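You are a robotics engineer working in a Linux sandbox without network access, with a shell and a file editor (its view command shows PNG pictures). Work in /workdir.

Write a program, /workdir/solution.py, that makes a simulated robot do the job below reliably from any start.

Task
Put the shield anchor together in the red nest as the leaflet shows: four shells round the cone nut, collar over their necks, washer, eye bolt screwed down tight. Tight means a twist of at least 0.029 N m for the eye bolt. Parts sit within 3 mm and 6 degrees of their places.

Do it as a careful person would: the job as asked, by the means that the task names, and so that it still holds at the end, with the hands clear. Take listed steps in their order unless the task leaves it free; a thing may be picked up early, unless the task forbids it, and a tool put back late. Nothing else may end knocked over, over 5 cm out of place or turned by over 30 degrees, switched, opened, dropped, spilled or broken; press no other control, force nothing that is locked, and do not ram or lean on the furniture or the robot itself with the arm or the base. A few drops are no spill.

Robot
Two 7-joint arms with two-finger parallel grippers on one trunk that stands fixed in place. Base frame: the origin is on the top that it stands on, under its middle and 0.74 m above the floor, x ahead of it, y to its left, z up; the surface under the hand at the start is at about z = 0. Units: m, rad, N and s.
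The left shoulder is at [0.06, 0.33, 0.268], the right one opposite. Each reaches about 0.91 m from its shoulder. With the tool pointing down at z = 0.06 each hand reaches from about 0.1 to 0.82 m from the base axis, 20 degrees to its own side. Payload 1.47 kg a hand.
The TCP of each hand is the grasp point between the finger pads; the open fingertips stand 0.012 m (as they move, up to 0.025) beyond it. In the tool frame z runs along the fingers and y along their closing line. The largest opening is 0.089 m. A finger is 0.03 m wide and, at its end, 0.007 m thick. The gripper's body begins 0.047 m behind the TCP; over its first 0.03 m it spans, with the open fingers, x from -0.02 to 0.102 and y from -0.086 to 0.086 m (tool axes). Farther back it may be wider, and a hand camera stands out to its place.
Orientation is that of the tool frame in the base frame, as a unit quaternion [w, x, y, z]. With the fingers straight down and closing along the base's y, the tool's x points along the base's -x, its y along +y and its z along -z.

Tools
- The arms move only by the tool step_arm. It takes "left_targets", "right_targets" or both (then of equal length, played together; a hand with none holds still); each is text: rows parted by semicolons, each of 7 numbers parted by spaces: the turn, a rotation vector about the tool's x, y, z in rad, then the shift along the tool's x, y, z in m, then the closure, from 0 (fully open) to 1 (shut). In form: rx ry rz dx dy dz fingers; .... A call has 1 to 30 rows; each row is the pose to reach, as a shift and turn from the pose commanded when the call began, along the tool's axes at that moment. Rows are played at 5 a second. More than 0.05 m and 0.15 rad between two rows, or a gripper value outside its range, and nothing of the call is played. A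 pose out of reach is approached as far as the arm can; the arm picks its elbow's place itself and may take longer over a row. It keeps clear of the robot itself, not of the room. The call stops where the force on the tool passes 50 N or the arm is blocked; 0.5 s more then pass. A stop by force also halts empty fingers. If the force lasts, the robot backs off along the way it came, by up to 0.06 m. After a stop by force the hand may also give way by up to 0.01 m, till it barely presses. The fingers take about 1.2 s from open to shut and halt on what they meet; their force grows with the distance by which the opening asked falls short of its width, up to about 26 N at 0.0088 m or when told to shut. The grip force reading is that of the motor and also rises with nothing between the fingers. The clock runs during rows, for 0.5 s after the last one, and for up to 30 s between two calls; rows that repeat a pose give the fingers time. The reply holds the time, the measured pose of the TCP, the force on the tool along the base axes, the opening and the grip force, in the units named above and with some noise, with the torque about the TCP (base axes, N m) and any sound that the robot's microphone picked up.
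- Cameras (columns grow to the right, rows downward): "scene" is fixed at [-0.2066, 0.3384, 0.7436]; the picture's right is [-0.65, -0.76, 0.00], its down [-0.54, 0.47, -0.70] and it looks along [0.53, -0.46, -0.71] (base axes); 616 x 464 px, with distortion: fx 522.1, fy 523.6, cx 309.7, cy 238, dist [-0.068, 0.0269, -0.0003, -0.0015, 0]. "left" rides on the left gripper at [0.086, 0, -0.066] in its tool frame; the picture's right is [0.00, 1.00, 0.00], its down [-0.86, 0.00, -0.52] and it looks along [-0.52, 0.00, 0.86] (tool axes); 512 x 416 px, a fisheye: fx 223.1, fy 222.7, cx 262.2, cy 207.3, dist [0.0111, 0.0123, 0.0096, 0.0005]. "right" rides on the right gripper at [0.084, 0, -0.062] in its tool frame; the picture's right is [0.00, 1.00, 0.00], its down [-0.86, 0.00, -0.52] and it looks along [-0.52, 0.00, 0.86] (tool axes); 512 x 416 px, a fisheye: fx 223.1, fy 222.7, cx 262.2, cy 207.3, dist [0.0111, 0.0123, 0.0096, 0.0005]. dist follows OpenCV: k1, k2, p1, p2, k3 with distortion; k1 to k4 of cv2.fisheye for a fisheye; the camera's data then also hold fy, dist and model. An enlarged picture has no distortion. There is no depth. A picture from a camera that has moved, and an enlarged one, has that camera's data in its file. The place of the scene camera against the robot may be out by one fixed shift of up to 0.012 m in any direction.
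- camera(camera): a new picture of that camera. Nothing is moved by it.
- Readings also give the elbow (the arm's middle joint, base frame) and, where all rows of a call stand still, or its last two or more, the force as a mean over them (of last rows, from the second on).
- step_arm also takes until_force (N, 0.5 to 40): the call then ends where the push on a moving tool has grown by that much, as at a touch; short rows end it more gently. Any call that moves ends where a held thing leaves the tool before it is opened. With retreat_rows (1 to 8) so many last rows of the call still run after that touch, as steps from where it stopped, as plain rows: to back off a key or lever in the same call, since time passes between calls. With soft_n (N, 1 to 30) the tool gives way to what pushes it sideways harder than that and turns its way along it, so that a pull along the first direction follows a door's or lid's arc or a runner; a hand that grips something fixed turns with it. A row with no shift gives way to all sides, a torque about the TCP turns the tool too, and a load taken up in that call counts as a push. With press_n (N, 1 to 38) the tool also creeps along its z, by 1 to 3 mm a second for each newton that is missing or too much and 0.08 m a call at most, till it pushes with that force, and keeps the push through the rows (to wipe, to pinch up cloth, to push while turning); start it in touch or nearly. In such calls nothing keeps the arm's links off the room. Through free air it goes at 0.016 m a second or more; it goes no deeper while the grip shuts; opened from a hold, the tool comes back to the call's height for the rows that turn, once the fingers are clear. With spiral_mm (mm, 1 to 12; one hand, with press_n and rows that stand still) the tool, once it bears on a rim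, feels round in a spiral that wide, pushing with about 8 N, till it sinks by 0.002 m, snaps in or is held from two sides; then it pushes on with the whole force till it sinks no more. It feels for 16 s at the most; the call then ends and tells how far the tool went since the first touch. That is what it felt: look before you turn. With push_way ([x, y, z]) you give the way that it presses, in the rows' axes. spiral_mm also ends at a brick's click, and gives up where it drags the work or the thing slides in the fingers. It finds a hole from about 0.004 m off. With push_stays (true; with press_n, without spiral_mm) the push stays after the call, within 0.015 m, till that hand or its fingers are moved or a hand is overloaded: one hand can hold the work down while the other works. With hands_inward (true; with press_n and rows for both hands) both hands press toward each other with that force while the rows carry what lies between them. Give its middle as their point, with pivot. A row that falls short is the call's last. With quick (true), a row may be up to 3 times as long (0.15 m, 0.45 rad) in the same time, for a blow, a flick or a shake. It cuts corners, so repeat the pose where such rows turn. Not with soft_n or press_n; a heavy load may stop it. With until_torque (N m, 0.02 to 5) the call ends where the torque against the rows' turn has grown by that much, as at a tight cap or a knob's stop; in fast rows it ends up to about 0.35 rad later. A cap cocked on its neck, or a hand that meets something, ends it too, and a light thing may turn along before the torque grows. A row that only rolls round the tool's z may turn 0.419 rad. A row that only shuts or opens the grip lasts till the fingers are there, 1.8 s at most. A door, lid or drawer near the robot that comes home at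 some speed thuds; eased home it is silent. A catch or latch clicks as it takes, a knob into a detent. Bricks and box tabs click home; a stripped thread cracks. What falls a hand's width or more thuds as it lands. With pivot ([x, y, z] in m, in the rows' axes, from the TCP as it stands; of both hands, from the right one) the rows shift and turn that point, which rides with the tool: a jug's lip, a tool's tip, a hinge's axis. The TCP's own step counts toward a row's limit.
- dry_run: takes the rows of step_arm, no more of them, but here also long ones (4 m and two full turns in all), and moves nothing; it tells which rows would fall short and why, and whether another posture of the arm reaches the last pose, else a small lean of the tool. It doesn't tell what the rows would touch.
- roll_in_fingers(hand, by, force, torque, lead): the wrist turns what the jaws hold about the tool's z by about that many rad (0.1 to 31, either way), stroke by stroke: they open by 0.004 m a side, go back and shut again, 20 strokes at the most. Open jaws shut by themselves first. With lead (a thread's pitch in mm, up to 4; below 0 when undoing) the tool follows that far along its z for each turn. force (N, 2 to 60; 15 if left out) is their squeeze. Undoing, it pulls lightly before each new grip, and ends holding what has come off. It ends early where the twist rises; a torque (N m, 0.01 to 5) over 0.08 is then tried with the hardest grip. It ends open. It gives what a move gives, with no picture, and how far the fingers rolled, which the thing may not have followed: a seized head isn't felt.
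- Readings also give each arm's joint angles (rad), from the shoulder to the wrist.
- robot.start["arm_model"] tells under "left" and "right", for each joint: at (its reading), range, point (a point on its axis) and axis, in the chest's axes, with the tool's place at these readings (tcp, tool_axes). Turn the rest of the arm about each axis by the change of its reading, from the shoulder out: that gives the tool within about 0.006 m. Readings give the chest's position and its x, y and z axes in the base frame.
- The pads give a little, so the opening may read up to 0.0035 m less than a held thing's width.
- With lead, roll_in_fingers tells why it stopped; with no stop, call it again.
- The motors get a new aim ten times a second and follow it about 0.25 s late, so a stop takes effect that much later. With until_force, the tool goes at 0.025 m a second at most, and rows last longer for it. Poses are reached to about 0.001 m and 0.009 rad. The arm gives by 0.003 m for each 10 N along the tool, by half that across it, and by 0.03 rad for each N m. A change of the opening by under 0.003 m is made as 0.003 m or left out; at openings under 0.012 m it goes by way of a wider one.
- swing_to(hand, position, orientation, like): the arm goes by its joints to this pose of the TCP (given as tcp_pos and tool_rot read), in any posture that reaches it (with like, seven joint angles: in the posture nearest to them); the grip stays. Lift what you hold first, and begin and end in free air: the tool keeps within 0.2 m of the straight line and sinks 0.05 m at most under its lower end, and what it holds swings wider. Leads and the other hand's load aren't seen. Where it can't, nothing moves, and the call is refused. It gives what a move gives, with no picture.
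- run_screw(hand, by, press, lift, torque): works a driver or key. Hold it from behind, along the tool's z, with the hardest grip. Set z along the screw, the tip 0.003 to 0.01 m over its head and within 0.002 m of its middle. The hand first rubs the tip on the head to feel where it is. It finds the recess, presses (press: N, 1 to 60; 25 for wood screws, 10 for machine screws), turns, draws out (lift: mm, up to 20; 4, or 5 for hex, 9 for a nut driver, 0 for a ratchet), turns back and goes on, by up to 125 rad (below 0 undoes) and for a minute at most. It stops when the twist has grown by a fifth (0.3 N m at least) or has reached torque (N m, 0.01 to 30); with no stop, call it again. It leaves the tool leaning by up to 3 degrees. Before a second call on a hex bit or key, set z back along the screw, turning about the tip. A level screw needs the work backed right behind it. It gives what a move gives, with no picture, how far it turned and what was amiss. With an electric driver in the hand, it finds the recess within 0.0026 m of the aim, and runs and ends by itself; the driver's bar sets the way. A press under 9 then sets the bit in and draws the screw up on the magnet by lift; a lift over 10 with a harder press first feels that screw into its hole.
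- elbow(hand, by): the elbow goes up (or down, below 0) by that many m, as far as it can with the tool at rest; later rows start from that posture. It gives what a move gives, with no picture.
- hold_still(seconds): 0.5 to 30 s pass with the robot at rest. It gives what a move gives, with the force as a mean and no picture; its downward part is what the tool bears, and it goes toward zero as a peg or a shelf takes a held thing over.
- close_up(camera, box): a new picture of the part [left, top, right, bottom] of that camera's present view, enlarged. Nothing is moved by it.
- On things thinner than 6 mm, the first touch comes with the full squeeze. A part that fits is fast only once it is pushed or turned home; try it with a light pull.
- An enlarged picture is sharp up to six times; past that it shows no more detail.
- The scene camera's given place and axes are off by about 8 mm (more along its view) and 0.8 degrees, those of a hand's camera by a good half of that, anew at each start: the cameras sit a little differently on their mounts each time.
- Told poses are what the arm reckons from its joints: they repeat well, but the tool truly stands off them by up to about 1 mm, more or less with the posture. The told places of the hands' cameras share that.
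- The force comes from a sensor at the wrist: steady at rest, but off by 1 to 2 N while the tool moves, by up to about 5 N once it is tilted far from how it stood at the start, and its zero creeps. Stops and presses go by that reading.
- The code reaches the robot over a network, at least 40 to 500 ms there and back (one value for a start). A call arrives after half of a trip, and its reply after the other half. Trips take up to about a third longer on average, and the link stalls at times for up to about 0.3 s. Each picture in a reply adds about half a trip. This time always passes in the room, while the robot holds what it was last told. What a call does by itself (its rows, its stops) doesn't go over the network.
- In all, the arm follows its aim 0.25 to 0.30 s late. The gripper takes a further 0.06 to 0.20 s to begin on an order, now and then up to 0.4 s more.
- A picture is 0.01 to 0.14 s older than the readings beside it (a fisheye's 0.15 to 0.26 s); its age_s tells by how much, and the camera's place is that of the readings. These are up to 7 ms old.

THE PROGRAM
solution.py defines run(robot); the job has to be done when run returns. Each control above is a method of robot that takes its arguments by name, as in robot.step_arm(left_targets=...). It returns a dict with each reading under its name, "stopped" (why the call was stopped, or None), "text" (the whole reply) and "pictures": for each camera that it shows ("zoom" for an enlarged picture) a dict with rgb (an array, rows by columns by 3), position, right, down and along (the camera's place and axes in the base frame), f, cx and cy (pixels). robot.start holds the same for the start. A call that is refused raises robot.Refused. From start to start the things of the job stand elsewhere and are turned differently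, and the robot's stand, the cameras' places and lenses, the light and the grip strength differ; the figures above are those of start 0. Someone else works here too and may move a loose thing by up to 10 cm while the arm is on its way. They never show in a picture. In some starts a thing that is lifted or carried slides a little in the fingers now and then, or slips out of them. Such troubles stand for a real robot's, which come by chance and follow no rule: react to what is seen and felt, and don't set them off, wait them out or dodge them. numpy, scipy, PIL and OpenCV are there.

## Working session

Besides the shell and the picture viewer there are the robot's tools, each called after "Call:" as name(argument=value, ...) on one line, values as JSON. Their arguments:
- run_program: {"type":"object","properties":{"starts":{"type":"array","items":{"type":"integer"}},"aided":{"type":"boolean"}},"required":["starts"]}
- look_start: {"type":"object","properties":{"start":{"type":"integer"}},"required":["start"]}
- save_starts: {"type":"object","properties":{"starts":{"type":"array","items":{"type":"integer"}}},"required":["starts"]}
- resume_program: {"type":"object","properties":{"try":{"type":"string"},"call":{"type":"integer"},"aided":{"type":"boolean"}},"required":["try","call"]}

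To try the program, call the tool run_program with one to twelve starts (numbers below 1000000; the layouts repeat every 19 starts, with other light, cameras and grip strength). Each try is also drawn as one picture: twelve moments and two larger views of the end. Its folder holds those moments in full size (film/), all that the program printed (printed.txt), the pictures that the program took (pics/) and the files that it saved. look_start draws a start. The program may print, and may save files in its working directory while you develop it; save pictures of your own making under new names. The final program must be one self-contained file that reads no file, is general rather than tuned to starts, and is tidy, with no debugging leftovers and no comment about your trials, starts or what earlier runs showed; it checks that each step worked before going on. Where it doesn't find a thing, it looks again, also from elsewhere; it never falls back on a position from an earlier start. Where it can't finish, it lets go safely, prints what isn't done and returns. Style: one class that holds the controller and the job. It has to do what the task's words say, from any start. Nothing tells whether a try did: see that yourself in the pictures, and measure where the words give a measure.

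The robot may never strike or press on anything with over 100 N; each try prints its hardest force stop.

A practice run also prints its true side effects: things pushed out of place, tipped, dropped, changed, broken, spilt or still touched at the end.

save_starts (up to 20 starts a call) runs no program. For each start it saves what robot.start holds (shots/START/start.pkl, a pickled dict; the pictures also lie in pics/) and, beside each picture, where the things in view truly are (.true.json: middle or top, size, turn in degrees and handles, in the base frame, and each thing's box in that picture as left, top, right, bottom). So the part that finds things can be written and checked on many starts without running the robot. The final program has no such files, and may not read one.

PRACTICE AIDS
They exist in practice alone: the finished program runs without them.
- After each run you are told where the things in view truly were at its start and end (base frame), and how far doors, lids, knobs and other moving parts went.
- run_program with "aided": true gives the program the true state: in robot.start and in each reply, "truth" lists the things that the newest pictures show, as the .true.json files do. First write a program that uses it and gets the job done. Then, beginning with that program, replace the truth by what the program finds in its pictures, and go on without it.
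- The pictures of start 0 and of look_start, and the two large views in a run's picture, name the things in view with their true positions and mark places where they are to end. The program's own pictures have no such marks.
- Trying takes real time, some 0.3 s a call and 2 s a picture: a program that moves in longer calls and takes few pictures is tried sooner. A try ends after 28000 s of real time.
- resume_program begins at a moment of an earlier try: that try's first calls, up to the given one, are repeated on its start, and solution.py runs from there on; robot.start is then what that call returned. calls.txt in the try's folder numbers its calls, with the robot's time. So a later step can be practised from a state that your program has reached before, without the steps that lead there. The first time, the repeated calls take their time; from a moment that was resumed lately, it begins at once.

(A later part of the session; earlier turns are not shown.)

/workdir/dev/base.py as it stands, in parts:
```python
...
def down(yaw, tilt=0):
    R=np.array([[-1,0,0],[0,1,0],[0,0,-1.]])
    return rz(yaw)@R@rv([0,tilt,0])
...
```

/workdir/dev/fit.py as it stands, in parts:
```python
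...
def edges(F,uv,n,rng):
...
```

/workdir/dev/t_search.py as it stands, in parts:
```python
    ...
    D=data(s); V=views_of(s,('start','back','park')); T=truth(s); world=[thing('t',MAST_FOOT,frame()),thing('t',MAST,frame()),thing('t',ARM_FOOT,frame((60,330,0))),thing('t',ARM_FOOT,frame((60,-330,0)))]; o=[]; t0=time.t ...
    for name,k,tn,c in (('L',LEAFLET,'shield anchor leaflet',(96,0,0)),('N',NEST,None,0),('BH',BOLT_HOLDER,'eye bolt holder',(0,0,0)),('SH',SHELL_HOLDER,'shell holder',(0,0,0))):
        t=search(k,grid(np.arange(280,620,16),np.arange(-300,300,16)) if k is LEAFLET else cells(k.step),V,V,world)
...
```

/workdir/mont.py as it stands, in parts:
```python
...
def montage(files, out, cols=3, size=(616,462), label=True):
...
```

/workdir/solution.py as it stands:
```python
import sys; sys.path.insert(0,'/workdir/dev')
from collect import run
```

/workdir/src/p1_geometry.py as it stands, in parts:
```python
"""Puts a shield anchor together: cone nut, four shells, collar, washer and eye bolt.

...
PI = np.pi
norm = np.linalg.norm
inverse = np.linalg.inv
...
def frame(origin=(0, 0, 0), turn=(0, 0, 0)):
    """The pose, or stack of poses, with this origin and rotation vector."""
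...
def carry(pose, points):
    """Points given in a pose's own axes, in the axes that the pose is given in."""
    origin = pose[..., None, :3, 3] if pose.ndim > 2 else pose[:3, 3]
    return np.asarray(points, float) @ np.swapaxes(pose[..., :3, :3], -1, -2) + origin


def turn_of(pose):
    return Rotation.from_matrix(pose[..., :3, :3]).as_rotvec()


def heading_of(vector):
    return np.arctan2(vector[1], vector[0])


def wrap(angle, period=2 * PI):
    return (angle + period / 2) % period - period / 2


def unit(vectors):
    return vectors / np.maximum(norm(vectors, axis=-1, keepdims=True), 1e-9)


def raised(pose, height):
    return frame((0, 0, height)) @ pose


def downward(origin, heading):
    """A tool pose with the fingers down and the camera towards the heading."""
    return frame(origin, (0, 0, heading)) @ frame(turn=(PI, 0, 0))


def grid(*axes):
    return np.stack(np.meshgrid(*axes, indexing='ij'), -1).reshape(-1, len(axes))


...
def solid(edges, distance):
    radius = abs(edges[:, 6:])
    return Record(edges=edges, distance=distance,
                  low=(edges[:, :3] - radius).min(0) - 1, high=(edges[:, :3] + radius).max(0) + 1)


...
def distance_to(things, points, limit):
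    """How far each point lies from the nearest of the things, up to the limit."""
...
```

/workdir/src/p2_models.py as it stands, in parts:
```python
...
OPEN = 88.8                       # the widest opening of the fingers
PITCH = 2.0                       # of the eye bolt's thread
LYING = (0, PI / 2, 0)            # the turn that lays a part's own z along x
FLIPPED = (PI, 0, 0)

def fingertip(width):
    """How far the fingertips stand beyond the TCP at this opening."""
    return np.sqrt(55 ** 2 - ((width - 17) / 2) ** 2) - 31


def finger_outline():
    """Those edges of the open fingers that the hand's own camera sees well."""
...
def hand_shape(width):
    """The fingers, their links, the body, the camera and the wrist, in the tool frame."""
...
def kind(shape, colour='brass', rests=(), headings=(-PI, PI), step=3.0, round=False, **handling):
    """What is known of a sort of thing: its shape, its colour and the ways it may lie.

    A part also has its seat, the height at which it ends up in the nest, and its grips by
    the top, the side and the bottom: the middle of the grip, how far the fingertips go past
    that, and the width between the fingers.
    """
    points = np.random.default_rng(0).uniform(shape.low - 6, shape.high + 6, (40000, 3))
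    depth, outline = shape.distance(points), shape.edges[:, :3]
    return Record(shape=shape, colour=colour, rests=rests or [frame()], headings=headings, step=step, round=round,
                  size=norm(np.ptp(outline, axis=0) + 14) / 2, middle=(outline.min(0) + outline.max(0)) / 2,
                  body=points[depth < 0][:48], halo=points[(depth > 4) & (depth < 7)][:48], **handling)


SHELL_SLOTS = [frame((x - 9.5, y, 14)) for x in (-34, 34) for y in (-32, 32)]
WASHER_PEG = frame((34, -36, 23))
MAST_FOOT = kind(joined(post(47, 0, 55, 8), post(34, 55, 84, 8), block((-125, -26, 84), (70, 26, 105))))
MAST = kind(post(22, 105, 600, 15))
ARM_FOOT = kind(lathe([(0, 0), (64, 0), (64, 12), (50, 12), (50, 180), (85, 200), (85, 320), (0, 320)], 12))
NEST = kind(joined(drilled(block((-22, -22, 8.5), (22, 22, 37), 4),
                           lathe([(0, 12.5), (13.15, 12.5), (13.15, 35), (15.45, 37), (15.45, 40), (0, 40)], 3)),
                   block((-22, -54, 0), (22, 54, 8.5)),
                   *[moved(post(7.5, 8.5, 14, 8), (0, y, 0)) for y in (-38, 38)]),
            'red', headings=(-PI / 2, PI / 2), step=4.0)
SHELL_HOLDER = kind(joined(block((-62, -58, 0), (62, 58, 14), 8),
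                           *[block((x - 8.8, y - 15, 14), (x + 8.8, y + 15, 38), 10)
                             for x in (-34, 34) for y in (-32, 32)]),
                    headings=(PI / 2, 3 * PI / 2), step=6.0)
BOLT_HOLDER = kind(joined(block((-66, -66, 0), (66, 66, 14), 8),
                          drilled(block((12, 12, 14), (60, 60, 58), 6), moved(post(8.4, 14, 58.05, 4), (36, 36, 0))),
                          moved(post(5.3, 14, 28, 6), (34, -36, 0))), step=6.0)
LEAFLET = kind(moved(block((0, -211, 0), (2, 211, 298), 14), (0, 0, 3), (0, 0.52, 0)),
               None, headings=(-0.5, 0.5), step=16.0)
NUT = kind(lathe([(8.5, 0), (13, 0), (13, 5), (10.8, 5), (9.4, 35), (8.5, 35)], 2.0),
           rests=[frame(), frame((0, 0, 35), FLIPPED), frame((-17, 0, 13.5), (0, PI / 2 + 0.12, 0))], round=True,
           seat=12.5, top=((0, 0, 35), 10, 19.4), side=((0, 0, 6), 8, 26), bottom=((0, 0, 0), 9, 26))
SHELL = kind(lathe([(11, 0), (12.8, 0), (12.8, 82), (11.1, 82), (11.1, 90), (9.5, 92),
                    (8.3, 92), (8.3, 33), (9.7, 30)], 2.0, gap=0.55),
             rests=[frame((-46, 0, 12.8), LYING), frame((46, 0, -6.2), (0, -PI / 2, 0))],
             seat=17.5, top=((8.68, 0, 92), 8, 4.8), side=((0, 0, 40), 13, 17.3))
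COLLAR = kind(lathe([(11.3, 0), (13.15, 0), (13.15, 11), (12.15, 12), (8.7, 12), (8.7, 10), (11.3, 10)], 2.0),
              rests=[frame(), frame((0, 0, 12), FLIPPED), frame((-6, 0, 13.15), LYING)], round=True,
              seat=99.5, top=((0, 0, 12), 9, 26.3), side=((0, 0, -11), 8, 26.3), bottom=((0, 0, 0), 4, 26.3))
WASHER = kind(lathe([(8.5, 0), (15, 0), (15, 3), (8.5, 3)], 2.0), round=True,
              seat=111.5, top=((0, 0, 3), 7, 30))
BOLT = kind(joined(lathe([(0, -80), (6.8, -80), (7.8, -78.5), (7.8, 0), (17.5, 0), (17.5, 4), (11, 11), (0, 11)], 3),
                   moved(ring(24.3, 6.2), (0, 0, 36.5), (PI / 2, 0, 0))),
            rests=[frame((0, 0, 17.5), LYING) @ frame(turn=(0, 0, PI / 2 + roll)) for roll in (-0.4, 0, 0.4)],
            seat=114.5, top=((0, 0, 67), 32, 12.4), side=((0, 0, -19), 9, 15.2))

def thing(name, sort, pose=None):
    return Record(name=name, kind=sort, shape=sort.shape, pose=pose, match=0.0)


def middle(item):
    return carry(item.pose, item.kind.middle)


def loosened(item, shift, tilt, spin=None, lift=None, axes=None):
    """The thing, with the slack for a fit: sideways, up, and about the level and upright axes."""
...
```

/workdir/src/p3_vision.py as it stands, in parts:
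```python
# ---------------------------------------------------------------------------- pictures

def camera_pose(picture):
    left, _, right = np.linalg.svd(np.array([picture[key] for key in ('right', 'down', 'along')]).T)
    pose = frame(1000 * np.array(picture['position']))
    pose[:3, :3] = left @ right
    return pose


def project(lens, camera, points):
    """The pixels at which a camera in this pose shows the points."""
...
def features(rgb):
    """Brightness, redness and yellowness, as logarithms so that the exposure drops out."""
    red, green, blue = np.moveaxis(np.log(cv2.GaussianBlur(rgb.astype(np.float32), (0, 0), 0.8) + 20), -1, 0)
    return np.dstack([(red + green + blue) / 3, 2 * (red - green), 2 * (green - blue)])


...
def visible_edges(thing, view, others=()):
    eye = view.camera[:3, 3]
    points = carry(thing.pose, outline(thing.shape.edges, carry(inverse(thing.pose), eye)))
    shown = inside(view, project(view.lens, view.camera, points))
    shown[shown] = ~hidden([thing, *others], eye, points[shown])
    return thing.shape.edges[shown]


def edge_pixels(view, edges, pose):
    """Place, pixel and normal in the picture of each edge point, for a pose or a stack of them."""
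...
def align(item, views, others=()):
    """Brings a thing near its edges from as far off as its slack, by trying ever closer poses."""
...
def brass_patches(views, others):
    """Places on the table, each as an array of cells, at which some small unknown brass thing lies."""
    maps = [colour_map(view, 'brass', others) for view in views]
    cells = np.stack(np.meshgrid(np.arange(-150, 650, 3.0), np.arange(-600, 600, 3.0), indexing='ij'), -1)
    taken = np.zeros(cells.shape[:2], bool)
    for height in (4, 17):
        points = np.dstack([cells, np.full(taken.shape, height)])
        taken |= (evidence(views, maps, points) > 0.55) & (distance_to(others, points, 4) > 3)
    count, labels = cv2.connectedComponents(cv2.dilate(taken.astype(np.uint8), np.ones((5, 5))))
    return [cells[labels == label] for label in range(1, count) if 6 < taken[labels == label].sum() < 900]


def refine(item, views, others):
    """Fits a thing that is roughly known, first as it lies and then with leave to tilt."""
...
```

```bash
cd /workdir; python - <<'E'
p='src/p1_geometry.py'; s=open(p).read()
s=s.replace('''    radius = abs(edges[:, 6:])
    return Record(edges=edges, distance=distance,
                  low=(edges[:, :3] - radius).min(0) - 1, high=(edges[:, :3] + radius).max(0) + 1)''','''    place, radius = edges[:, :3], abs(edges[:, 6:])
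    outward = unit(np.cross(edges[:, 3:6], np.random.default_rng(0).normal(size=place.shape)))
    return Record(edges=edges, distance=distance, surface=place + radius * outward,
                  low=(place - radius).min(0) - 1, high=(place + radius).max(0) + 1)''')
open(p,'w').write(s)
p='src/p2_models.py'; s=open(p).read()
s=s.replace('''    A part also has its seat, the height at which it ends up in the nest, and its grips by
    the top, the side and the bottom: the middle of the grip, how far the fingertips go past
    that, and the width between the fingers.
''','''    A part also has its seat, the height at which it ends up in the nest; the heights over
    that at which it enters and is let go; and its grips by the top, the side and the bottom:
    the middle of the grip, how far the fingertips go past it, and the width between them.
''')
s=s.replace("seat=12.5, top=((0, 0, 35), 10, 19.4), side","seat=12.5, entry=28, release=0,\n           top=((0, 0, 35), 9, 19.4), side")
s=s.replace("seat=17.5, top","seat=17.5, entry=25, release=10.5, top")
s=s.replace("seat=99.5, top","seat=99.5, entry=13, release=0,\n              top")
s=s.replace("seat=111.5, top","seat=111.5, entry=7, release=0, top")
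s=s.replace("seat=114.5, top","seat=114.5, entry=83, release=12, top")
open(p,'w').write(s)
p='src/p3_vision.py'; s=open(p).read()
s=s.replace("np.arange(-600, 600, 3.0)","np.arange(-500, 520, 3.0)")
open(p,'w').write(s)
E
cat > src/p4_motion.py <<'E'
# ------------------------------------------------------------------------------ motion

def polar(hand, pose):
    """Reach, azimuth and height of the TCP from the arm's foot, and the tool's twist and tilt there."""
    offset = pose[:2, 3] - hand.foot[:2]
    local = frame(turn=(0, 0, -heading_of(offset))) @ pose
    axis = np.cross((0, 0, -1), local[:3, 2])
    tilt = unit(axis) * np.arctan2(norm(axis), -local[2, 2])
    twist = heading_of((frame(turn=-tilt) @ local)[:, 0])
    return np.array([norm(offset), heading_of(offset), pose[2, 3], twist, *tilt[:2]])


def strain(hand, pose):
    """How awkward a tool pose is for this arm; under 1 is easy."""
    reach, _, _, twist, sideways, inward = polar(hand, pose)
    return ((reach - 400) / 260) ** 4 + (twist / 2.2) ** 6 + 1.5 * sideways ** 2 + (2 if inward > 0 else 1) * inward ** 2


def in_rows(path, step):
    """Poses along a path, a function of the share of the way, close enough to be rows of a call."""
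    poses = path(np.linspace(0, 1, 21)[:, None])
    moves = inverse(poses[:-1]) @ poses[1:]
    count = int(20 * max(norm(moves[:, :3, 3], axis=1).max() / step, norm(turn_of(moves), axis=1).max() / 0.13)) + 1
    return list(path(np.arange(1, count + 1)[:, None] / count))


def straight(start, goal, step=40):
    move = inverse(start) @ goal
    return in_rows(lambda share: start @ frame(share * move[:3, 3], share * turn_of(move)), step)


def sweep(hand, start, goal):
    """A way round the arm's foot, on which the wrist does not pass its end stop."""
    first, last = polar(hand, start), polar(hand, goal)
    first[3] = hand.twist + wrap(first[3] - hand.twist)

    def path(share):
        reach, azimuth, height, twist, sideways, inward = (first + share * (last - first)).T
        zero = 0 * reach
        return (frame(hand.foot, np.c_[zero, zero, azimuth]) @ frame(np.c_[reach, zero, height], np.c_[sideways, inward, zero])
                @ frame(turn=np.c_[zero, zero, twist]) @ frame(turn=FLIPPED))
    return in_rows(path, 42)


def backed(pose, distance):
    """The tool pose, drawn back along the fingers."""
    return pose @ frame((0, 0, -distance))


def apart(first, second):
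    """How far two poses lie apart, with a turn counted by what it moves 100 mm from the origin."""
    move = inverse(first) @ second
    return norm(move[:3, 3]) + 100 * norm(turn_of(move))


def surface(things):
    return np.vstack([carry(item.pose, item.shape.surface) for item in things])


def clearance(bodies, poses, obstacles):
    """The least gap, up to 30 mm, between the obstacles and the bodies carried through the poses."""
    poses = np.array(poses)
    return min(distance_to(obstacles, carry(poses, surface(bodies)), 30).min(),
               distance_to(bodies, carry(inverse(poses), surface(obstacles)), 30).min())


def grips(part, end):
    """Tool poses in the part's frame that hold it by that end, each with its lean."""
    centre, bite, width = getattr(part.kind, end)
    up = inverse(part.pose)[:3, 2]
    if end == 'side':
        spins = [PI * (up[0] < 0) if part.kind is SHELL else heading_of(up)]
    else:
        spins = SPINS if part.kind.round else (0, PI) if part.kind is BOLT else (PI / 2, -PI / 2)
    facing = {'top': (0, 0, 0), 'side': PI * unit(np.array([1, 0, 1])), 'bottom': FLIPPED}[end]
    for spin in spins:
        for lean in (0, -0.35, 0.35, 0.6) if part.kind.round and end == 'top' else (0,):
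            site = frame(centre, (0, 0, spin)) @ frame(turn=facing) @ downward((0, 0, 7 * abs(np.sin(lean)) - bite), 0)
            yield site @ frame(turn=(0, lean, 0)) @ frame((8 * np.sign(lean), 0, -fingertip(width))), lean


E
sed -i 's/^FLIPPED = (PI, 0, 0)/FLIPPED = (PI, 0, 0)\nSPINS = np.arange(-PI, PI, PI \/ 12)/' src/p2_models.py
cat > src/p5_job.py <<'E'
# ----------------------------------------------------------------------------- the job

class AnchorFitter:
    """Drives the hands, keeps track of the things and puts the anchor together.

    A step that does not come out as it should raises RuntimeError, and the job goes on
    from whatever the hands then hold and the cameras see.
    """

    def __init__(self, robot):
        self.robot = robot
        self.hands = [Record(name=name, side=side, foot=np.array([60.0, 330 * side, 0]), opening=OPEN,
                             load=None, calibrated=False) for name, side in (('left', 1), ('right', -1))]
        self.hands[0].other, self.hands[1].other = self.hands[::-1]
        self.read(robot.start)
        for hand in self.hands:
            hand.lens = robot.start['pictures'][hand.name]
            hand.mount = hand.told_mount = inverse(hand.pose) @ camera_pose(hand.lens)
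        self.trunk = [thing('mast', MAST, frame()), thing('foot of the mast', MAST_FOOT, frame()),
                      *[thing('foot of an arm', ARM_FOOT, frame(hand.foot)) for hand in self.hands]]
        self.leaflet, self.nest = thing('leaflet', LEAFLET), thing('nest', NEST)
        self.bolt_holder, self.shell_holder = thing('bolt holder', BOLT_HOLDER), thing('shell holder', SHELL_HOLDER)
        self.fixtures = [self.leaflet, self.nest, self.bolt_holder, self.shell_holder]
        self.shells = [thing(f'shell {number}', SHELL) for number in (1, 2, 3, 4)]
        for shell, facing in zip(self.shells, (0, PI, PI / 2, -PI / 2)):
            shell.facing = facing
        self.nut, self.collar = thing('cone nut', NUT), thing('collar', COLLAR)
        self.washer, self.bolt = thing('washer', WASHER), thing('eye bolt', BOLT)
        self.parts = [self.nut, *self.shells, self.collar, self.washer, self.bolt]
        for part in self.parts:
            part.seated = False

    def known(self, *without):
        """The things whose places are known."""
        return [item for item in self.trunk + self.fixtures + self.parts
                if item.pose is not None and not any(item is other for other in without)]

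    def stack(self):
        return [part for part in self.parts if part.seated]

    def holder(self, part):
        return next((hand for hand in self.hands if hand.load is part), None)

    # ---- moving

    def read(self, reply):
        for hand in self.hands:
            w, x, y, z = reply[f'{hand.name}_tool_rot']
            hand.pose = frame(1000 * np.array(reply[f'{hand.name}_tcp_pos']), Rotation.from_quat([x, y, z, w]).as_rotvec())
            hand.width = 1000 * reply[f'{hand.name}_gripper_width']
            hand.shape = hand_shape(round(hand.width))
            hand.twist = hand.side * reply[f'{hand.name}_joint angles'][6]
            hand.force, hand.torque = np.array(reply[f'{hand.name}_wrist_force']), np.array(reply[f'{hand.name}_ft_torque'])
            if hand.load:
                hand.load.pose = hand.pose @ hand.hold

    @staticmethod
    def rows(hand, poses):
        moves = inverse(hand.pose) @ np.array(poses)
        table = np.c_[turn_of(moves), moves[:, :3, 3] / 1000, np.full(len(moves), 1 - hand.opening / OPEN)]
        return {f'{hand.name}_targets': ';'.join(' '.join(f'{value:.5f}' for value in row) for row in table)}

    def play(self, hand, poses, **options):
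        """Moves the hand through the poses, and tells whether a limit in the options ended that early."""
        for first in range(0, len(poses), 20):
            reply = self.robot.step_arm(**self.rows(hand, poses[first:first + 20]), **options)
            self.read(reply)
            for each in self.hands:
                if each.load and each.width < each.held_width - 3:
                    lost, each.load = each.load, None
                    lost.pose = None
                    raise RuntimeError(f'the {lost.name} slipped out of the {each.name} hand')
            if reply['stopped'] and not options:
                raise RuntimeError(f'the {hand.name} arm was stopped: {reply["stopped"]}')
            if reply['stopped']:
                return True
        return False

    def set_fingers(self, hand, opening):
        if abs(hand.opening - opening) > 1:
            hand.opening = opening
            self.play(hand, [hand.pose] * 2)

    def settle(self, hand, goal, point=(0, 0, 24)):
        """Goes straight to the goal, and makes up for what this point of the tool falls short by."""
        for _ in range(3):
            if norm(carry(goal, point) - carry(hand.pose, point)) < 0.25 and apart(goal, hand.pose) < 1.5:
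                break
            self.play(hand, straight(hand.pose, goal, 15) + [goal])

    def feel(self, hand, goal, step, force=4):
        """Goes straight towards the goal, and tells whether it touched something on the way."""
        return self.play(hand, straight(hand.pose, goal, step), until_force=force)

    def bodies(self, hand, opening):
        """The hand and its load, in the tool frame."""
        if hand.load:
            return [Record(shape=hand.shape, pose=frame()), Record(shape=hand.load.shape, pose=hand.hold)]
        return [Record(shape=hand_shape(round(opening)), pose=frame())]

    def route(self, hand, goal, opening):
        """The clearest way to the goal: up, across and down."""
        bodies, obstacles = self.bodies(hand, opening), [*self.known(hand.load), hand.other]
        points, ways = surface(bodies), []
        if apart(hand.pose, goal) < 25:
            return straight(hand.pose, goal)
        for height in (125, 170, 225, 280):
            start, end = (raised(pose, max(0, height - carry(pose, points)[:, 2].min())) for pose in (hand.pose, goal))
            across = sweep(hand, start, end)
            gap = clearance(bodies, sweep(hand, start, end)[:-1] + [end], obstacles)
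            ways.append((min(gap, 22) - height / 100, straight(hand.pose, start) + across + straight(end, goal, 30)))
            if gap >= 22:
                break
        merit, way = max(ways, key=lambda way: way[0])
        return way if merit > 2 else None

    def travel(self, hand, goal, opening=OPEN):
        way = self.route(hand, goal, opening)
        if way is None:
            raise RuntimeError(f'there is no clear way for the {hand.name} hand')
        if apart(hand.pose, goal) > 3:
            rising = sum(norm(pose[:2, 3] - hand.pose[:2, 3]) < 0.01 for pose in way)
            if not hand.load and opening > hand.opening and way[rising - 1][2, 3] > hand.pose[2, 3] + 5:
                self.play(hand, way[:rising])
                way = way[rising:]
            hand.opening = hand.opening if hand.load else opening
            self.play(hand, way + [goal])
        if not hand.load:
            self.set_fingers(hand, opening)
        if apart(hand.pose, goal) > 15:
            raise RuntimeError(f'the {hand.name} hand fell short of its goal')

    def park(self, hand):
        self.travel(hand, downward((280, 410 * hand.side, 310), hand.side * PI / 2))

    def choose(self, plans, obstacles):
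        """The cheapest plan whose poses are clear of the obstacles and within the arm's reach."""
        for plan in plans:
            plan.gap = None
            plan.cost += 0.2 * min(1, apart(plan.hand.pose, plan.poses[0]) / 40)
        refusals = 0
        while refusals < 10:
            plan = min(plans, key=lambda plan: plan.cost)
            if plan.cost > 12:
                break
            if plan.gap is None:
                plan.gap = clearance(self.bodies(plan.hand, plan.opening), plan.poses, obstacles)
                plan.cost += 5 / max(plan.gap + 0.3, 0.01) - 0.15
                continue
            if self.reaches(plan):
                return plan
            refusals += 1
            for other in plans:
                if other.hand is plan.hand:
                    other.cost += 1 / max(apart(other.poses[-1], plan.poses[-1]) / 20, 0.01) ** 2
        raise RuntimeError('no hand has a clear way there')

    def reaches(self, plan):
        way = self.route(plan.hand, plan.poses[0], plan.opening)
        if way is None:
            return False
        way = way[:-1][::len(way) // 14 + 1] + [plan.poses[0], plan.poses[-1]]
        return 'fall short' not in self.robot.dry_run(**self.rows(plan.hand, way))['text']

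    # ---- looking

    def look(self, hand, centre=None, radius=None, drift=0.01):
        """A list of one view from the hand's camera: all it sees, or the part round a centre if that shows."""
        if centre is None:
            picture = self.robot.camera(camera=hand.name)['pictures'][hand.name]
        else:
            camera, size = hand.pose @ hand.mount, np.array(hand.lens['rgb'].shape[1::-1])
            pixel = project(hand.lens, camera, centre)
            if norm(pixel - size / 2) > 235 or not 10 < pixel[1] < 0.8 * size[1]:
                return []
            half = hand.lens['f'] * radius / norm(centre - camera[:3, 3])
            box = np.clip(np.round([*(pixel - half), *(pixel + half)]), 0, [*size, *size])
            picture = self.robot.close_up(camera=hand.name, box=[int(side) for side in box])['pictures']['zoom']
        return [Record(image=features(picture['rgb']), lens=picture, drift=drift, fields={},
                       camera=camera_pose(picture) @ inverse(hand.told_mount) @ hand.mount,
                       hands=[Record(shape=each.shape, pose=each.pose) for each in self.hands])]

    def calibrate(self, hand):
        """Finds how the camera truly sits on the hand, from where it shows the open fingers."""
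        wide = self.look(hand)
        close = [view for y in (-46, 46) for view in self.look(hand, carry(hand.pose, (0, y, -5)), 30)]
        for view in wide + close:
            view.camera, view.hands = hand.told_mount, []
        fingers = Record(shape=finger_outline(), kind=Record(size=60), pose=frame(),
                         axes=frame((0, 0, -10), turn_of(hand.told_mount)), slack=np.array([3.5, 3.5, 7, 0.008, 0.008, 0.008]))
        align(fingers, wide)
        fit([fingers], wide, (2, 1.5, 1))
        fit([fingers], close, (1.5, 1, 0.6, 0.4, 0.3))
        if fingers.match > 0.75:
            hand.mount, hand.calibrated = inverse(fingers.pose) @ hand.told_mount, True

    def survey(self, wanted):
        """Looks over the whole table and finds afresh all that is loose, until the wanted part is among it."""
        for shift, height in ((0, 310), (-60, 270), (30, 340)):
            wide = []
            for x, y, heading in ((300, 170, -2.5), (280, 410, PI / 2), (290, 170, 0)):
                for hand in self.hands:
                    self.travel(hand, downward((x + shift, y * hand.side, height), heading * hand.side))
                    if not hand.calibrated:
                        self.calibrate(hand)
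                wide += [view for hand in self.hands if hand.calibrated for view in self.look(hand, drift=0.7)]
            for item in self.fixtures + self.parts:
                if not (item is self.nest or getattr(item, 'seated', False)):
                    item.pose = None
            if all(hand.calibrated for hand in self.hands) and self.find_fixtures(wide):
                self.find_in_holders()
                self.find_on_table(wide)
                if wanted.pose is not None:
                    return
        raise RuntimeError(f'the {wanted.name} is not to be seen')

    def close_ups(self, centre, radius):
        return [view for hand in self.hands for view in self.look(hand, centre, radius, 0.7)]

    def find_fixtures(self, wide):
        for item in self.fixtures:
            if item.pose is None:
                near, step = 280 if item is self.leaflet else 50, item.kind.step
                cells = grid(np.arange(near, 620, step), np.arange(-420, 460, step))
                found = search(item.kind, cells, wide, wide, self.known())
                item.pose = found.pose if found.match > 0.42 else None
            if item is self.nest and item.pose is not None:
                refine(item, self.close_ups(middle(item), 70), self.known(item))
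        return self.leaflet.pose is not None and self.nest.pose is not None

    def missing(self, sort):
        return next((part for part in self.parts if part.kind is sort and part.pose is None), None)

    def find_in_holders(self):
        for holder, sort, slots in ((self.shell_holder, SHELL, SHELL_SLOTS), (self.bolt_holder, WASHER, [WASHER_PEG])):
            if holder.pose is None or not self.missing(sort):
                continue
            views = self.close_ups(middle(holder) + (0, 0, 25), 100)
            fit([loosened(holder, 2, 0.002, 0.03, 0.2)], views, (3, 2, 1.5), self.known(holder))
            for slot in slots:
                found = loosened(thing('', sort, holder.pose @ slot), 1, 0.02)
                fit([found], views, (2.5, 1.5, 1), self.known())
                if found.match > 0.5 and self.missing(sort):
                    self.missing(sort).pose = found.pose

    def find_on_table(self, wide):
        for cells in brass_patches(wide, self.known()):
            views = self.close_ups(np.r_[cells.mean(0), 10], norm(np.ptp(cells, axis=0)) / 2 + 15)
            while views:
                wanted = [part for part in map(self.missing, (BOLT, SHELL, NUT, WASHER, COLLAR)) if part]
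                found = [(search(part.kind, cells, wide, views, self.known()), part) for part in wanted]
                found = [(item, part) for item, part in found if item.match > 0.5]
                if not found:
                    break
                item, part = max(found, key=lambda pair: pair[0].merit + 0.1 * np.log(pair[0].kind.size))
                part.pose = item.pose
                cells = cells[distance_to([part], np.c_[cells, np.full(len(cells), 10)], 20) > 15]
                if len(cells) < 60:
                    break

    def locate(self, hand, part, slack):
        """Measures the part, and what lies right beside it, as this hand sees them."""
        giver = self.holder(part)
        views = self.look(hand, middle(part), part.kind.size + 12)
        if part.kind is SHELL or giver:
            views += self.look(hand, carry(part.pose, part.kind.top[0]), 30)
        if giver:
            views += self.look(giver, middle(part), part.kind.size + 12, 2)
        beside = [loosened(item, 1.5, 0.002, 0.02, 0.3) for item in self.fixtures[1:]
                  if item.pose is not None and distance_to([item], surface([part]), 20).min() < 20]
        found = loosened(Record(**vars(part)), slack, slack / (50 if giver else 150), slack / 60, slack / (1 if giver else 3))
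        if views:
            align(found, views, self.known(part))
            fit([found, *beside], views, (2, 1.2, 0.8, 0.6), self.known(part, *beside))
        if not views or found.match < 0.42:
            part.pose = part.pose if giver else None
            raise RuntimeError(f'the {part.name} is not where it was')
        part.pose = found.pose
        if giver:
            giver.hold = inverse(giver.pose) @ part.pose

    # ---- taking hold

    def grip_plans(self, part, end, hands):
        width, plans = getattr(part.kind, end)[2], []
        points = hand_shape(round(width)).surface
        for grip, lean in grips(part, end):
            goal = part.pose @ grip
            goal = backed(goal, max(0, 0.7 - carry(goal, points)[:, 2].min()))
            hover = backed(goal, max(45, (145 - goal[2, 3]) / max(-goal[2, 2], 0.8)))
            for hand in hands:
                cost = strain(hand, goal) + lean ** 2
                if part.kind is SHELL and end == 'top':
                    cost += strain(hand, self.seat(part, part.facing) @ grip)
                plans += [Record(hand=hand, grip=inverse(part.pose) @ goal, width=width, opening=max(12.5, width + spare),
                                 poses=[hover, *straight(hover, goal, 16)], cost=cost + extra)
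                          for spare, extra in ((15, 0), (8, 0.6))]
        return plans

    def take(self, part, end, hands):
        """Looks at the part from close by and shuts one of the hands on that end of it."""
        giver, plan = self.holder(part), None
        for _ in range(4):
            earlier, plan = plan, self.choose(self.grip_plans(part, end, hands), self.known(part) + [giver] * bool(giver))
            hand = plan.hand
            if earlier and earlier.hand is hand and apart(hand.pose, plan.poses[0]) < 25:
                break
            if not giver:
                self.park(hand.other)
            self.travel(hand, plan.poses[0], plan.opening)
            self.locate(hand, part, 3)
        self.set_fingers(hand, plan.opening)
        self.settle(hand, plan.poses[0])
        try:
            if self.feel(hand, backed(plan.poses[-1], 12), 5) or self.feel(hand, backed(plan.poses[-1], 2), 2.5):
                raise RuntimeError(f'the fingers met something on the way to the {part.name}')
            self.locate(hand, part, 1.5)
            goal = part.pose @ plan.grip
            goal[:3, :3] = plan.poses[-1][:3, :3]
            self.settle(hand, backed(goal, 2))
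            if self.feel(hand, goal, 1):
                self.settle(hand, backed(hand.pose, 0.5))
            self.set_fingers(hand, 0)
            if abs(hand.width - plan.width) > 2.5:
                self.set_fingers(hand, plan.opening)
                raise RuntimeError(f'the fingers did not shut on the {part.name}')
        except RuntimeError:
            self.play(hand, straight(hand.pose, plan.poses[0], 20))
            raise
        if giver:
            self.release(giver, 110)
        hand.load, hand.end, hand.held_width, hand.hold = part, end, hand.width, inverse(plan.grip)
        part.seated = False
        if not giver:
            if self.feel(hand, backed(hand.pose, 35), 5, 15):
                self.release(hand, 45)
                raise RuntimeError(f'the {part.name} is caught on something')
            self.play(hand, straight(hand.pose, plan.poses[0], 25))

    def release(self, hand, retreat):
        hand.load = None
        self.set_fingers(hand, max(12.5, hand.width + 8))
        self.play(hand, straight(hand.pose, backed(hand.pose, 12), 6) + straight(backed(hand.pose, 12), backed(hand.pose, retreat), 25))

    def pick_up(self, part):
        if part.pose is None:
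            self.survey(part)
        upright = part.pose[2, 2]
        end = 'top' if upright > 0.7 else 'bottom' if upright < -0.7 and hasattr(part.kind, 'bottom') else 'side'
        self.take(part, end, self.hands)

    def hand_over(self, part):
        """One hand holds the part out level, which stands it up, and the other takes it by the top."""
        giver, plans = self.holder(part), []
        self.park(giver.other)
        for x, y, z, swing, pitch in grid((330, 390), (-160, -80, 0, 80, 160), (290, 340), (0, 0.35), (PI / 2, 1.35)):
            heading = heading_of((x, y) - giver.foot[:2]) - giver.side * swing
            pose = frame((x, y, z), (0, 0, heading)) @ frame(turn=(0, -pitch, 0)) @ downward((0, 0, 0), 0)
            taking = min(strain(giver.other, pose @ giver.hold @ grip) for grip, lean in list(grips(part, 'top'))[::1 + 11 * part.kind.round])
            over_nest = max(0, 1 - norm((x, y) - self.nest.pose[:2, 3]) / 130)
            plans.append(Record(hand=giver, opening=0, poses=[pose, backed(pose, 110)],
                                cost=strain(giver, pose) - pitch ** 2 + taking + over_nest + z / 500))
        self.travel(giver, self.choose(plans, self.known(part)).poses[0])
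        self.take(part, 'top', [giver.other])
        self.park(giver)

    # ---- putting in

    def seat(self, part, spin):
        """The pose in which the part belongs in the nest, turned by the spin."""
        return frame(self.nest.pose[:3, 3] + (0, 0, part.kind.seat), (0, 0, heading_of(self.nest.pose[:, 0]) + spin))

    def entry(self, part, spin):
        """The pose from which the part goes down: centred on whatever it has to go over or into."""
        pose = raised(self.seat(part, spin), part.kind.entry)
        under = self.shells if part is self.collar else [self.collar] if part is self.washer else [self.washer] * (part is self.bolt)
        if under:
            pose[:2, 3] = np.mean([carry(item.pose, item.kind.top[0])[:2] for item in under], 0)
        return pose

    def watch(self, hand, focus):
        """Puts the hand where its camera has the focus in view from the side."""
        plans = []
        for heading, distance in grid(hand.side * np.radians([60, 75, 90, 105, 120]), (215, 260)):
            pose = downward(focus + distance * np.array([np.cos(heading), np.sin(heading), 0.75]), heading)
            plans.append(Record(hand=hand, opening=OPEN, poses=[pose], cost=strain(hand, pose) + distance / 200))
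        self.travel(hand, self.choose(plans, [*self.known(), hand.other]).poses[0])

    def sight(self, hand, part, axes, slack):
        """Measures the part together with the nest and what is in it, from both hands."""
        top = carry(part.pose, part.kind.top[0])
        spots = [(np.r_[self.nest.pose[:2, 3], 35], 50)]
        if part.kind is not NUT:
            spots.append((np.r_[self.nest.pose[:2, 3], 125], 38))
        if part is self.bolt:
            spots.append((top - (0, 0, 45), 55))
        views = [view for centre, radius in spots for view in self.look(hand, centre, radius)]
        views += self.look(hand.other, (spots[0][0] + top) / 2, norm(top - spots[0][0]) / 2 + 45, 1.5)
        below = [item for item in self.stack() if item is not part]
        others = self.known(part, self.nest, *below)
        for reaches, slackness in (((3, 2, 1.2), 1.5), ((1.2, 0.8, 0.6), 0.5)):
            before = self.nest.pose
            fit([loosened(self.nest, slackness, 0.001, 0.01, 0.3 * slackness)], views, reaches, self.known(self.nest))
            for item in below:
                item.pose = self.nest.pose @ inverse(before) @ item.pose
        part.axes, part.slack = axes, np.array(slack)
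        align(part, views, self.known(part))
        things = [part, loosened(self.nest, 0.3, 0.001, 0.003),
                  *[loosened(item, 0.5, 0.015, 0.03, 0.3, frame(item.pose[:3, 3])) for item in below]]
        fit(things, views, (1.5, 1, 0.7, 0.5), others)

    def put_in(self, part):
        hand, sort = self.holder(part), part.kind
        aside = frame((14 * (sort is SHELL), 0, 0))
        plans = []
        for spin in [part.facing] if sort is SHELL else SPINS:
            poses = [raised(self.entry(part, spin) @ aside, 18), raised(self.seat(part, spin), sort.release)]
            poses = [pose @ inverse(hand.hold) for pose in poses]
            plans.append(Record(hand=hand, opening=0, poses=poses, spin=spin,
                                cost=strain(hand, poses[1]) - 0.25 * hand.side * poses[1][1, 0]))
        self.park(hand.other)
        plan = self.choose(plans, self.known(part, self.nest, *self.stack()))
        self.travel(hand, plan.poses[0])
        self.watch(hand.other, np.r_[self.nest.pose[:2, 3], 60 if sort in (NUT,) else 110])
        for _ in range(3):
            self.sight(hand, part, hand.pose @ frame((0, 0, 15)), (2, 0.4, 2.5, 0.01, 0.06, 0.03))
            if part.match < 0.4:
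                raise RuntimeError(f'the {part.name} is not to be seen in the fingers')
            hand.hold = inverse(hand.pose) @ part.pose
            tool = inverse(hand.hold)
            entry, foot = self.entry(part, plan.spin), carry(hand.hold, (0, 0, sort.shape.low[2]))
            self.settle(hand, entry @ aside @ tool, foot)
            if sort is SHELL:
                self.feel(hand, entry @ tool, 1.5, 3)
                self.settle(hand, entry @ tool, foot)
            home = raised(self.seat(part, plan.spin), sort.release - 2 * (sort is not SHELL))
            if part is self.washer:
                home[:2, 3] = entry[:2, 3]
            self.feel(hand, home @ tool, 2)
            if part.pose[2, 3] - self.seat(part, 0)[2, 3] < sort.release + 2:
                break
            self.play(hand, straight(hand.pose, entry @ tool, 8) + straight(entry @ tool, raised(entry @ aside, 18) @ tool, 8))
        else:
            raise RuntimeError(f'the {part.name} does not go in')
        self.release(hand, 45)
        self.check_seated(hand, part, plan.spin)

    def check_seated(self, hand, part, spin):
        seat = raised(self.seat(part, spin), part.kind.release * (part is self.bolt))
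        part.pose = seat.copy()
        self.sight(hand, part, frame(seat[:3, 3]), (1, 1, 3, 0.015, 0.015, 0.04))
        if part.match < 0.4:
            part.pose = None
            raise RuntimeError(f'the {part.name} is not to be seen in the nest')
        if norm(middle(part) - carry(seat, part.kind.middle)) > 2.5 or part.pose[2, 2] < np.cos(0.08):
            raise RuntimeError(f'the {part.name} does not sit right')
        part.seated = True

    # ---- the whole job

    def install(self, part):
        for _ in range(6):
            try:
                if not self.holder(part):
                    self.pick_up(part)
                if self.holder(part).end != 'top':
                    self.hand_over(part)
                self.put_in(part)
                return
            except RuntimeError as trouble:
                print(f'Trying again, since {trouble}.')
        raise RuntimeError(f'the {part.name} could not be put in')

    def run(self):
        try:
            for hand in self.hands:
                self.play(hand, straight(hand.pose, raised(hand.pose, max(0, 320 - hand.pose[2, 3]))))
            for part in self.parts:
                self.install(part)
        except (RuntimeError, self.robot.Refused) as trouble:
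            print(f'Not done: {trouble}.')


def run(robot):
    AnchorFitter(robot).run()
E
sed -i 's/60 if sort in (NUT,) else 110/60 if sort is NUT else 110/' src/p5_job.py
cat > dev/tail.py <<'E'


# ===== development only =====
import os, sys, time, pickle, traceback
sys.path.insert(0,'/workdir')
np.set_printoptions(precision=1,suppress=True,linewidth=200)
_LOG=[None]; _T=[0]; _N=[0]; _TRUTH={}; _CALLS=[0]
def log(*a):
    if _LOG[0] is None: _LOG[0]=open('log.txt','w',buffering=1)
    print('%5.0f #%d'%(_T[0],_CALLS[0]),*a,file=_LOG[0])
def deg(T): return np.r_[T[:3,3],np.degrees(turn_of(T))]
def brief(t):
    if t.pose is None: return 'None'
    z=t.pose[:3,2]; return '%s tilt(%.1f %.1f %+d) hd%.0f m%.2f/%d'%(t.pose[:3,3],*np.degrees(np.arcsin(z[:2])),round(z[2]),np.degrees(heading_of(t.pose[:,0] if abs(z[2])>.7 else z)),t.match,getattr(t,'seen',0))
class Proxy:
    def __init__(s,robot): s._r=robot; s.start=robot.start; s.Refused=robot.Refused; s._f=open('replay.pkl','wb'); s._dump('start',{},robot.start)
    def _dump(s,name,kw,r):
        r=dict(r)
        if r.get('pictures'): r['pictures']={k:dict(p,rgb=cv2.imencode('.png',np.ascontiguousarray(p['rgb']))[1]) for k,p in r['pictures'].items()}
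        pickle.dump((name,kw,r),s._f); s._f.flush()
    def __getattr__(s,name):
        def call(**kw):
            _CALLS[0]+=1
            try: r=getattr(s._r,name)(**kw)
            except s.Refused as e: log('REFUSED',name,e); raise
            s._dump(name,kw,r); _T[0]=r.get('t',_T[0])
            if name=='dry_run' and 'fall short' in r['text']: log('   dry:',r['text'][:170])
            elif r.get('stopped'): log('   stop:',str(r['stopped'])[:120])
            for k,v in r.items():
                if 'sound' in k or 'heard' in k: log('   SOUND',k,v)
            return r
        return call
def draw(view,things,others=()):
    im=np.ascontiguousarray((255*(view.lens['rgb'][:,:,::-1]/255.)**.75).astype(np.uint8))
    for i,t in enumerate(things):
        e=visible_edges(t,view,[*[o for o in things if o is not t],*others,*view.hands])
        if len(e):
            for u in edge_pixels(view,e,t.pose)[1]: cv2.circle(im,(int(u[0]*16),int(u[1]*16)),14,[(0,255,0),(255,255,0),(255,0,255)][min(i,1+i%2)],-1,cv2.LINE_AA,4)
    return im
_last=[None]; _fit=fit
def fit(things,views,reaches,others=()):
    r=_fit(things,views,reaches,others); _last[0]=(things,r or views,others); return r
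def snap(tag,what=None):
    from mont import montage
    things,views,others=what or _last[0]; _N[0]+=1; os.makedirs('dbg',exist_ok=True)
    if views: montage([draw(v,things,others) for v in views],'dbg/%03d_%s.jpg'%(_N[0],tag.replace(' ','')),min(len(views),4),(512,512))
    return '[%d]'%_N[0]
def wrapm(name,after=None,before=None):
    f=getattr(AnchorFitter,name)
    def g(s,*a,**k):
        if before: before(s,*a,**k)
        try: r=f(s,*a,**k)
        except RuntimeError as e:
            if not getattr(e,'told',0): log('TROUBLE in',name,':',e,snap('trouble') if name in('locate',) else ''); e.told=1
            raise
        if after: after(s,r,*a,**k)
        return r
    setattr(AnchorFitter,name,g)
_search=search
def search(sort,cells,wide,close,others):
    r=_search(sort,cells,wide,close,others); n=[k for k,v in globals().items() if v is sort][0]
    if r.match>.3 and close is not wide: log('   search',n,brief(r),'M%.2f'%r.merit,snap('s'+n,([r],close,others)) if r.match>.45 else '')
    return r
def _sv(s,r,*a):
    for t in s.fixtures+s.parts: log('  ',t.name,brief(t))
wrapm('survey',_sv,lambda s,w:log('survey for',w.name))
wrapm('calibrate',lambda s,r,h:log('  cal',h.name,'%.2f'%_last[0][0][0].match,deg(inverse(h.told_mount)@h.mount)))
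wrapm('locate',lambda s,r,h,p,k:log('  locate',p.name,brief(_last[0][0][0]),snap('loc'+p.name)))
wrapm('choose',lambda s,r,*a:log('  plan',r.hand.name,'cost %.2f gap %.1f open %.0f'%(r.cost,r.gap,r.opening),'polar',polar(r.hand,r.poses[-1])*(1,57.3,1,57.3,57.3,57.3)))
def _si(s,r,h,p,axes,slack):
    log('  sight',p.name,brief(p),'nest',brief(s.nest),('slid %s'%deg(inverse(h.hold)@inverse(h.pose)@p.pose) if h.load else ''),snap('sight'+p.name))
    log('      tops',*['%s/%.2f'%(carry(t.pose,t.kind.top[0])-s.nest.pose[:3,3],t.match) for t in s.stack() if t is not p])
wrapm('sight',_si)
wrapm('feel',lambda s,r,h,g,*a:r and log('  touched; to go',g[:3,3]-h.pose[:3,3],'tcp z %.1f'%h.pose[2,3]))
wrapm('take',lambda s,r,p,e,hs:log('  took',p.name,e,s.holder(p).name,'w%.1f'%s.holder(p).held_width))
wrapm('release',None,lambda s,h,r:log('  release',h.name,brief(h.load) if h.load else '','F',h.force))
wrapm('install',None,lambda s,p:log('INSTALL',p.name))
for _n in ('travel','put_in','hand_over','check_seated','play'): wrapm(_n)
exec(open('/workdir/dev/hooks.py').read())
def run(robot):
    t0=time.time()
    try: main(Proxy(robot))
    except Exception: log(traceback.format_exc()); print(traceback.format_exc()[-600:])
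    print('t=%.0f real=%.0f cpu=%.0f'%(_T[0],time.time()-t0,time.process_time()))
E
cat > dev/hooks.py <<'E'
def main(robot): AnchorFitter(robot).run()
E
cat > build.sh <<'E'
#!/bin/bash
# ./build.sh dev | final
cd /workdir; cat src/p[1-5]*.py > /tmp/sol.py
[ "$1" = dev ] && cat dev/tail.py >> /tmp/sol.py
python -m py_compile /tmp/sol.py && cp /tmp/sol.py solution.py && wc -l solution.py
E
chmod +x build.sh; ./build.sh dev; env | grep -i thread
```

```text
1218 solution.py
```

Call:
run_program(starts=[2])

```text
start 2: the program ran to its end; ended at 141 s after 97 calls; force stops 0; side effects: shield shell is still touched; picture: runs/018_start2/film.png
truly, at the start (base frame, m): cone nut middle [0.393, 0.089, 0.018], turned -50.0 degrees; shield shell middle [0.269, 0.251, 0.06], turned -166.0 degrees; shield shell middle [0.284, 0.189, 0.06], turned -166.0 degrees; shield shell middle [0.334, 0.268, 0.06], turned -166.0 degrees; shield shell middle [0.35, 0.206, 0.06], turned -166.0 degrees; shield collar middle [0.22, -0.043, 0.006], turned -31.0 degrees; thick washer middle [0.358, -0.139, 0.025], turned -83.0 degrees; eye bolt middle [0.421, -0.2, 0.017], turned -73.0 degrees; shield anchor leaflet middle [0.618, -0.03, 0.133], turned -91.0 degrees; eye bolt holder middle [0.39, -0.101, 0.029], turned -83.0 degrees; shell holder middle [0.309, 0.228, 0.019], turned -76.0 degrees
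truly, at the end (base frame, m): cone nut middle [0.315, 0.045, 0.03], turned 14.0 degrees; shield shell middle [0.269, 0.251, 0.06], turned -166.0 degrees; shield shell middle [0.284, 0.189, 0.06], turned -166.0 degrees; shield shell middle [0.335, 0.267, 0.104], turned -164.0 degrees; shield shell middle [0.35, 0.206, 0.06], turned -166.0 degrees; shield collar middle [0.22, -0.043, 0.006], turned -31.0 degrees; thick washer middle [0.358, -0.139, 0.025], turned -83.0 degrees; eye bolt middle [0.421, -0.2, 0.017], turned -73.0 degrees; shell holder middle [0.309, 0.228, 0.019], turned -76.0 degrees; eye bolt holder middle [0.39, -0.101, 0.029], turned -83.0 degrees; shield anchor leaflet middle [0.618, -0.03, 0.133], turned -91.0 degrees; folded red t-shirt middle [0.259, -0.742, 0.029], turned -89.0 degrees; folded red t-shirt middle [0.266, -0.739, 0.009], turned -91.0 degrees
Trying again, since no hand has a clear way there.
Trying again, since no hand has a clear way there.
Trying again, since no hand has a clear way there.
Trying again, since no hand has a clear way there.
Trying again, since no hand has a clear way there.
Trying again, since no hand has a clear way there.
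Not done: the shell 1 could not be put in.
t=139 real=189 cpu=23
```

```bash
cd /workdir/runs/018_start2; cut -c1-230 log.txt | head -70; ls dbg
```

```text
    2 #2 INSTALL cone nut
    2 #2 survey for cone nut
    4 #6   cal left 0.91 [-1.1  1.7  2.4 -0.3  0.4  0.1]
    8 #10   cal right 0.97 [-4.  -3.   1.2  0.3 -0.  -0.1]
   35 #30    search COLLAR [221.  -42.7   0.5] tilt(0.0 0.0 +1) hd-1 m0.77/331 M1.77 [1]
   35 #32    search BOLT [ 416.8 -202.    16.8] tilt(-73.8 -16.2 +0) hd-164 m0.58/372 M1.12 [2]
   35 #32    search NUT [ 401.2 -206.8   15.5] tilt(75.6 14.1 +0) hd14 m0.49/275 M0.97 [3]
   35 #34    search NUT [394.   90.4   0.1] tilt(-0.1 0.1 +1) hd-4 m0.86/338 M1.77 [4]
   35 #34    leaflet [523.  -28.4  -0.1] tilt(-0.1 0.1 +1) hd-1 m0.00/0
   35 #34    nest [316.   45.9   0.2] tilt(-0.0 -0.0 +1) hd0 m0.75/533
   35 #34    bolt holder [ 391.4 -100.7   -0. ] tilt(-0.1 -0.0 +1) hd-83 m0.93/352
   35 #34    shell holder [309.9 229.3  -0. ] tilt(-0.0 -0.0 +1) hd-165 m0.82/320
   35 #34    cone nut [394.   90.4   0.1] tilt(-0.1 0.1 +1) hd-4 m0.00/0
   35 #34    shell 1 [344.4 271.2  14.8] tilt(-0.4 0.2 +1) hd-166 m0.00/0
   35 #34    shell 2 [360.5 208.7  14.7] tilt(-0.3 0.6 +1) hd-166 m0.00/0
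   35 #34    shell 3 [278.3 254.   14.5] tilt(-0.2 0.1 +1) hd-166 m0.00/0
   35 #34    shell 4 [294.6 191.8  14.3] tilt(-0.3 0.2 +1) hd-165 m0.00/0
   35 #34    collar [221.  -42.7   0.5] tilt(0.0 0.0 +1) hd-1 m0.00/0
   35 #34    washer [ 359.6 -138.8   23.7] tilt(-0.0 0.0 +1) hd-83 m0.00/0
   35 #34    eye bolt [ 416.8 -202.    16.8] tilt(-73.8 -16.2 +0) hd-164 m0.00/0
   35 #35   plan left cost 0.22 gap 30.0 open 34 polar [411.  -35.7  50.    1.9   0.   -0.1]
   64 #38   locate cone nut [394.   89.8   1. ] tilt(-0.0 0.2 +1) hd-3 m0.87/166 [5]
   64 #39   plan left cost 0.02 gap 30.0 open 34 polar [411.2 -35.7  51.    2.3  -0.2  -0.2]
   74 #45   locate cone nut [393.7  90.4   1.1] tilt(-0.0 0.2 +1) hd-3 m0.88/161 [6]
   85 #52   took cone nut top left w18.8
   85 #53   plan left cost 0.15 gap 30.0 open 0 polar [382.4 -48.   62.7  78.1  -0.   -0. ]
   88 #55   plan right cost 1.40 gap 30.0 open 89 polar [410.   27.6 221.2 -87.6  -0.    0. ]
   92 #58   sight cone nut [316.1  47.3  60.3] tilt(0.0 0.2 +1) hd60 m0.84/218 nest [315.4  45.9   0.7] tilt(-0.0 -0.0 +1) hd0 m0.78/459 slid [ 0.7  0.8  1.2 -0.2  0.3 -0.2] [7]
   92 #58       tops
   99 #62    stop: stopped in row 5 (left hand): the force on the tool changed by as much as was asked; the commanded pose now lies on the 
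   99 #62   touched; to go [ -0.4   0.2 -24. ] tcp z 84.0
  100 #65   sight cone nut [315.8  46.4  59.6] tilt(-0.2 0.4 +1) hd61 m0.85/220 nest [315.8  45.9   0.8] tilt(-0.0 0.0 +1) hd0 m0.76/454 slid [ 0.1 -0.6 -0.   0.1  0.3  1. ] [8]
  100 #65       tops
  110 #69    stop: stopped in row 16 (left hand): the force on the tool changed by as much as was asked; the commanded pose now lies on the
  110 #69   touched; to go [ 0.  -0.2 -2.6] tcp z 62.7
  110 #69   release left [315.6  46.   13.9] tilt(0.2 0.0 +1) hd60 m0.85/220 F [ 0.5 -0.9  0.9]
  113 #73   sight cone nut [315.1  46.3  13. ] tilt(0.6 0.1 +1) hd61 m0.84/173 nest [315.7  46.2   0.8] tilt(-0.0 0.0 +1) hd0 m0.83/441  [9]
  113 #73       tops
  113 #73 INSTALL shell 1
  113 #74   plan left cost 0.89 gap 30.0 open 20 polar [281.9 -12.4 122.4 116.8  -0.1  -0.4]
  122 #78   locate shell 1 [343.7 272.3  17.1] tilt(-0.3 -0.2 +1) hd-164 m0.85/273 [10]
  122 #79   plan left cost 0.77 gap 30.0 open 20 polar [281.3 -12.4 124.7 118.2   0.2  -0.3]
  130 #86   locate shell 1 [344.  272.6  17.6] tilt(-0.6 0.6 +1) hd-161 m0.83/258 [11]
  139 #91   took shell 1 top left w4.7
  139 #92    dry: left hand would fall short: row 10, 11, 12, 13 (row 10: the arm would meet the robot's body; short by 0.008 m and 1.815 rad; another posture of the arm reaches the last p
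  139 #92 TROUBLE in choose : no hand has a clear way there 
  139 #93    dry: left hand would fall short: row 10, 11, 12, 13 (row 10: the arm would meet the robot's body; short by 0.008 m and 1.815 rad; another posture of the arm reaches the last p
  139 #93 TROUBLE in choose : no hand has a clear way there 
  139 #94    dry: left hand would fall short: row 10, 11, 12, 13 (row 10: the arm would meet the robot's body; short by 0.008 m and 1.815 rad; another posture of the arm reaches the last p
  139 #94 TROUBLE in choose : no hand has a clear way there 
  139 #95    dry: left hand would fall short: row 10, 11, 12, 13 (row 10: the arm would meet the robot's body; short by 0.008 m and 1.815 rad; another posture of the arm reaches the last p
  139 #95 TROUBLE in choose : no hand has a clear way there 
  139 #96    dry: left hand would fall short: row 10, 11, 12, 13 (row 10: the arm would meet the robot's body; short by 0.008 m and 1.815 rad; another posture of the arm reaches the last p
  139 #96 TROUBLE in choose : no hand has a clear way there 
  139 #97    dry: left hand would fall short: row 10, 11, 12, 13 (row 10: the arm would meet the robot's body; short by 0.008 m and 1.815 rad; another posture of the arm reaches the last p
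  139 #97 TROUBLE in choose : no hand has a clear way there 
  139 #97 TROUBLE in install : the shell 1 could not be put in 
001_sCOLLAR.jpg
002_sBOLT.jpg
003_sNUT.jpg
004_sNUT.jpg
005_locconenut.jpg
006_locconenut.jpg
007_sightconenut.jpg
008_sightconenut.jpg
009_sightconenut.jpg
010_locshell1.jpg
011_locshell1.jpg
```

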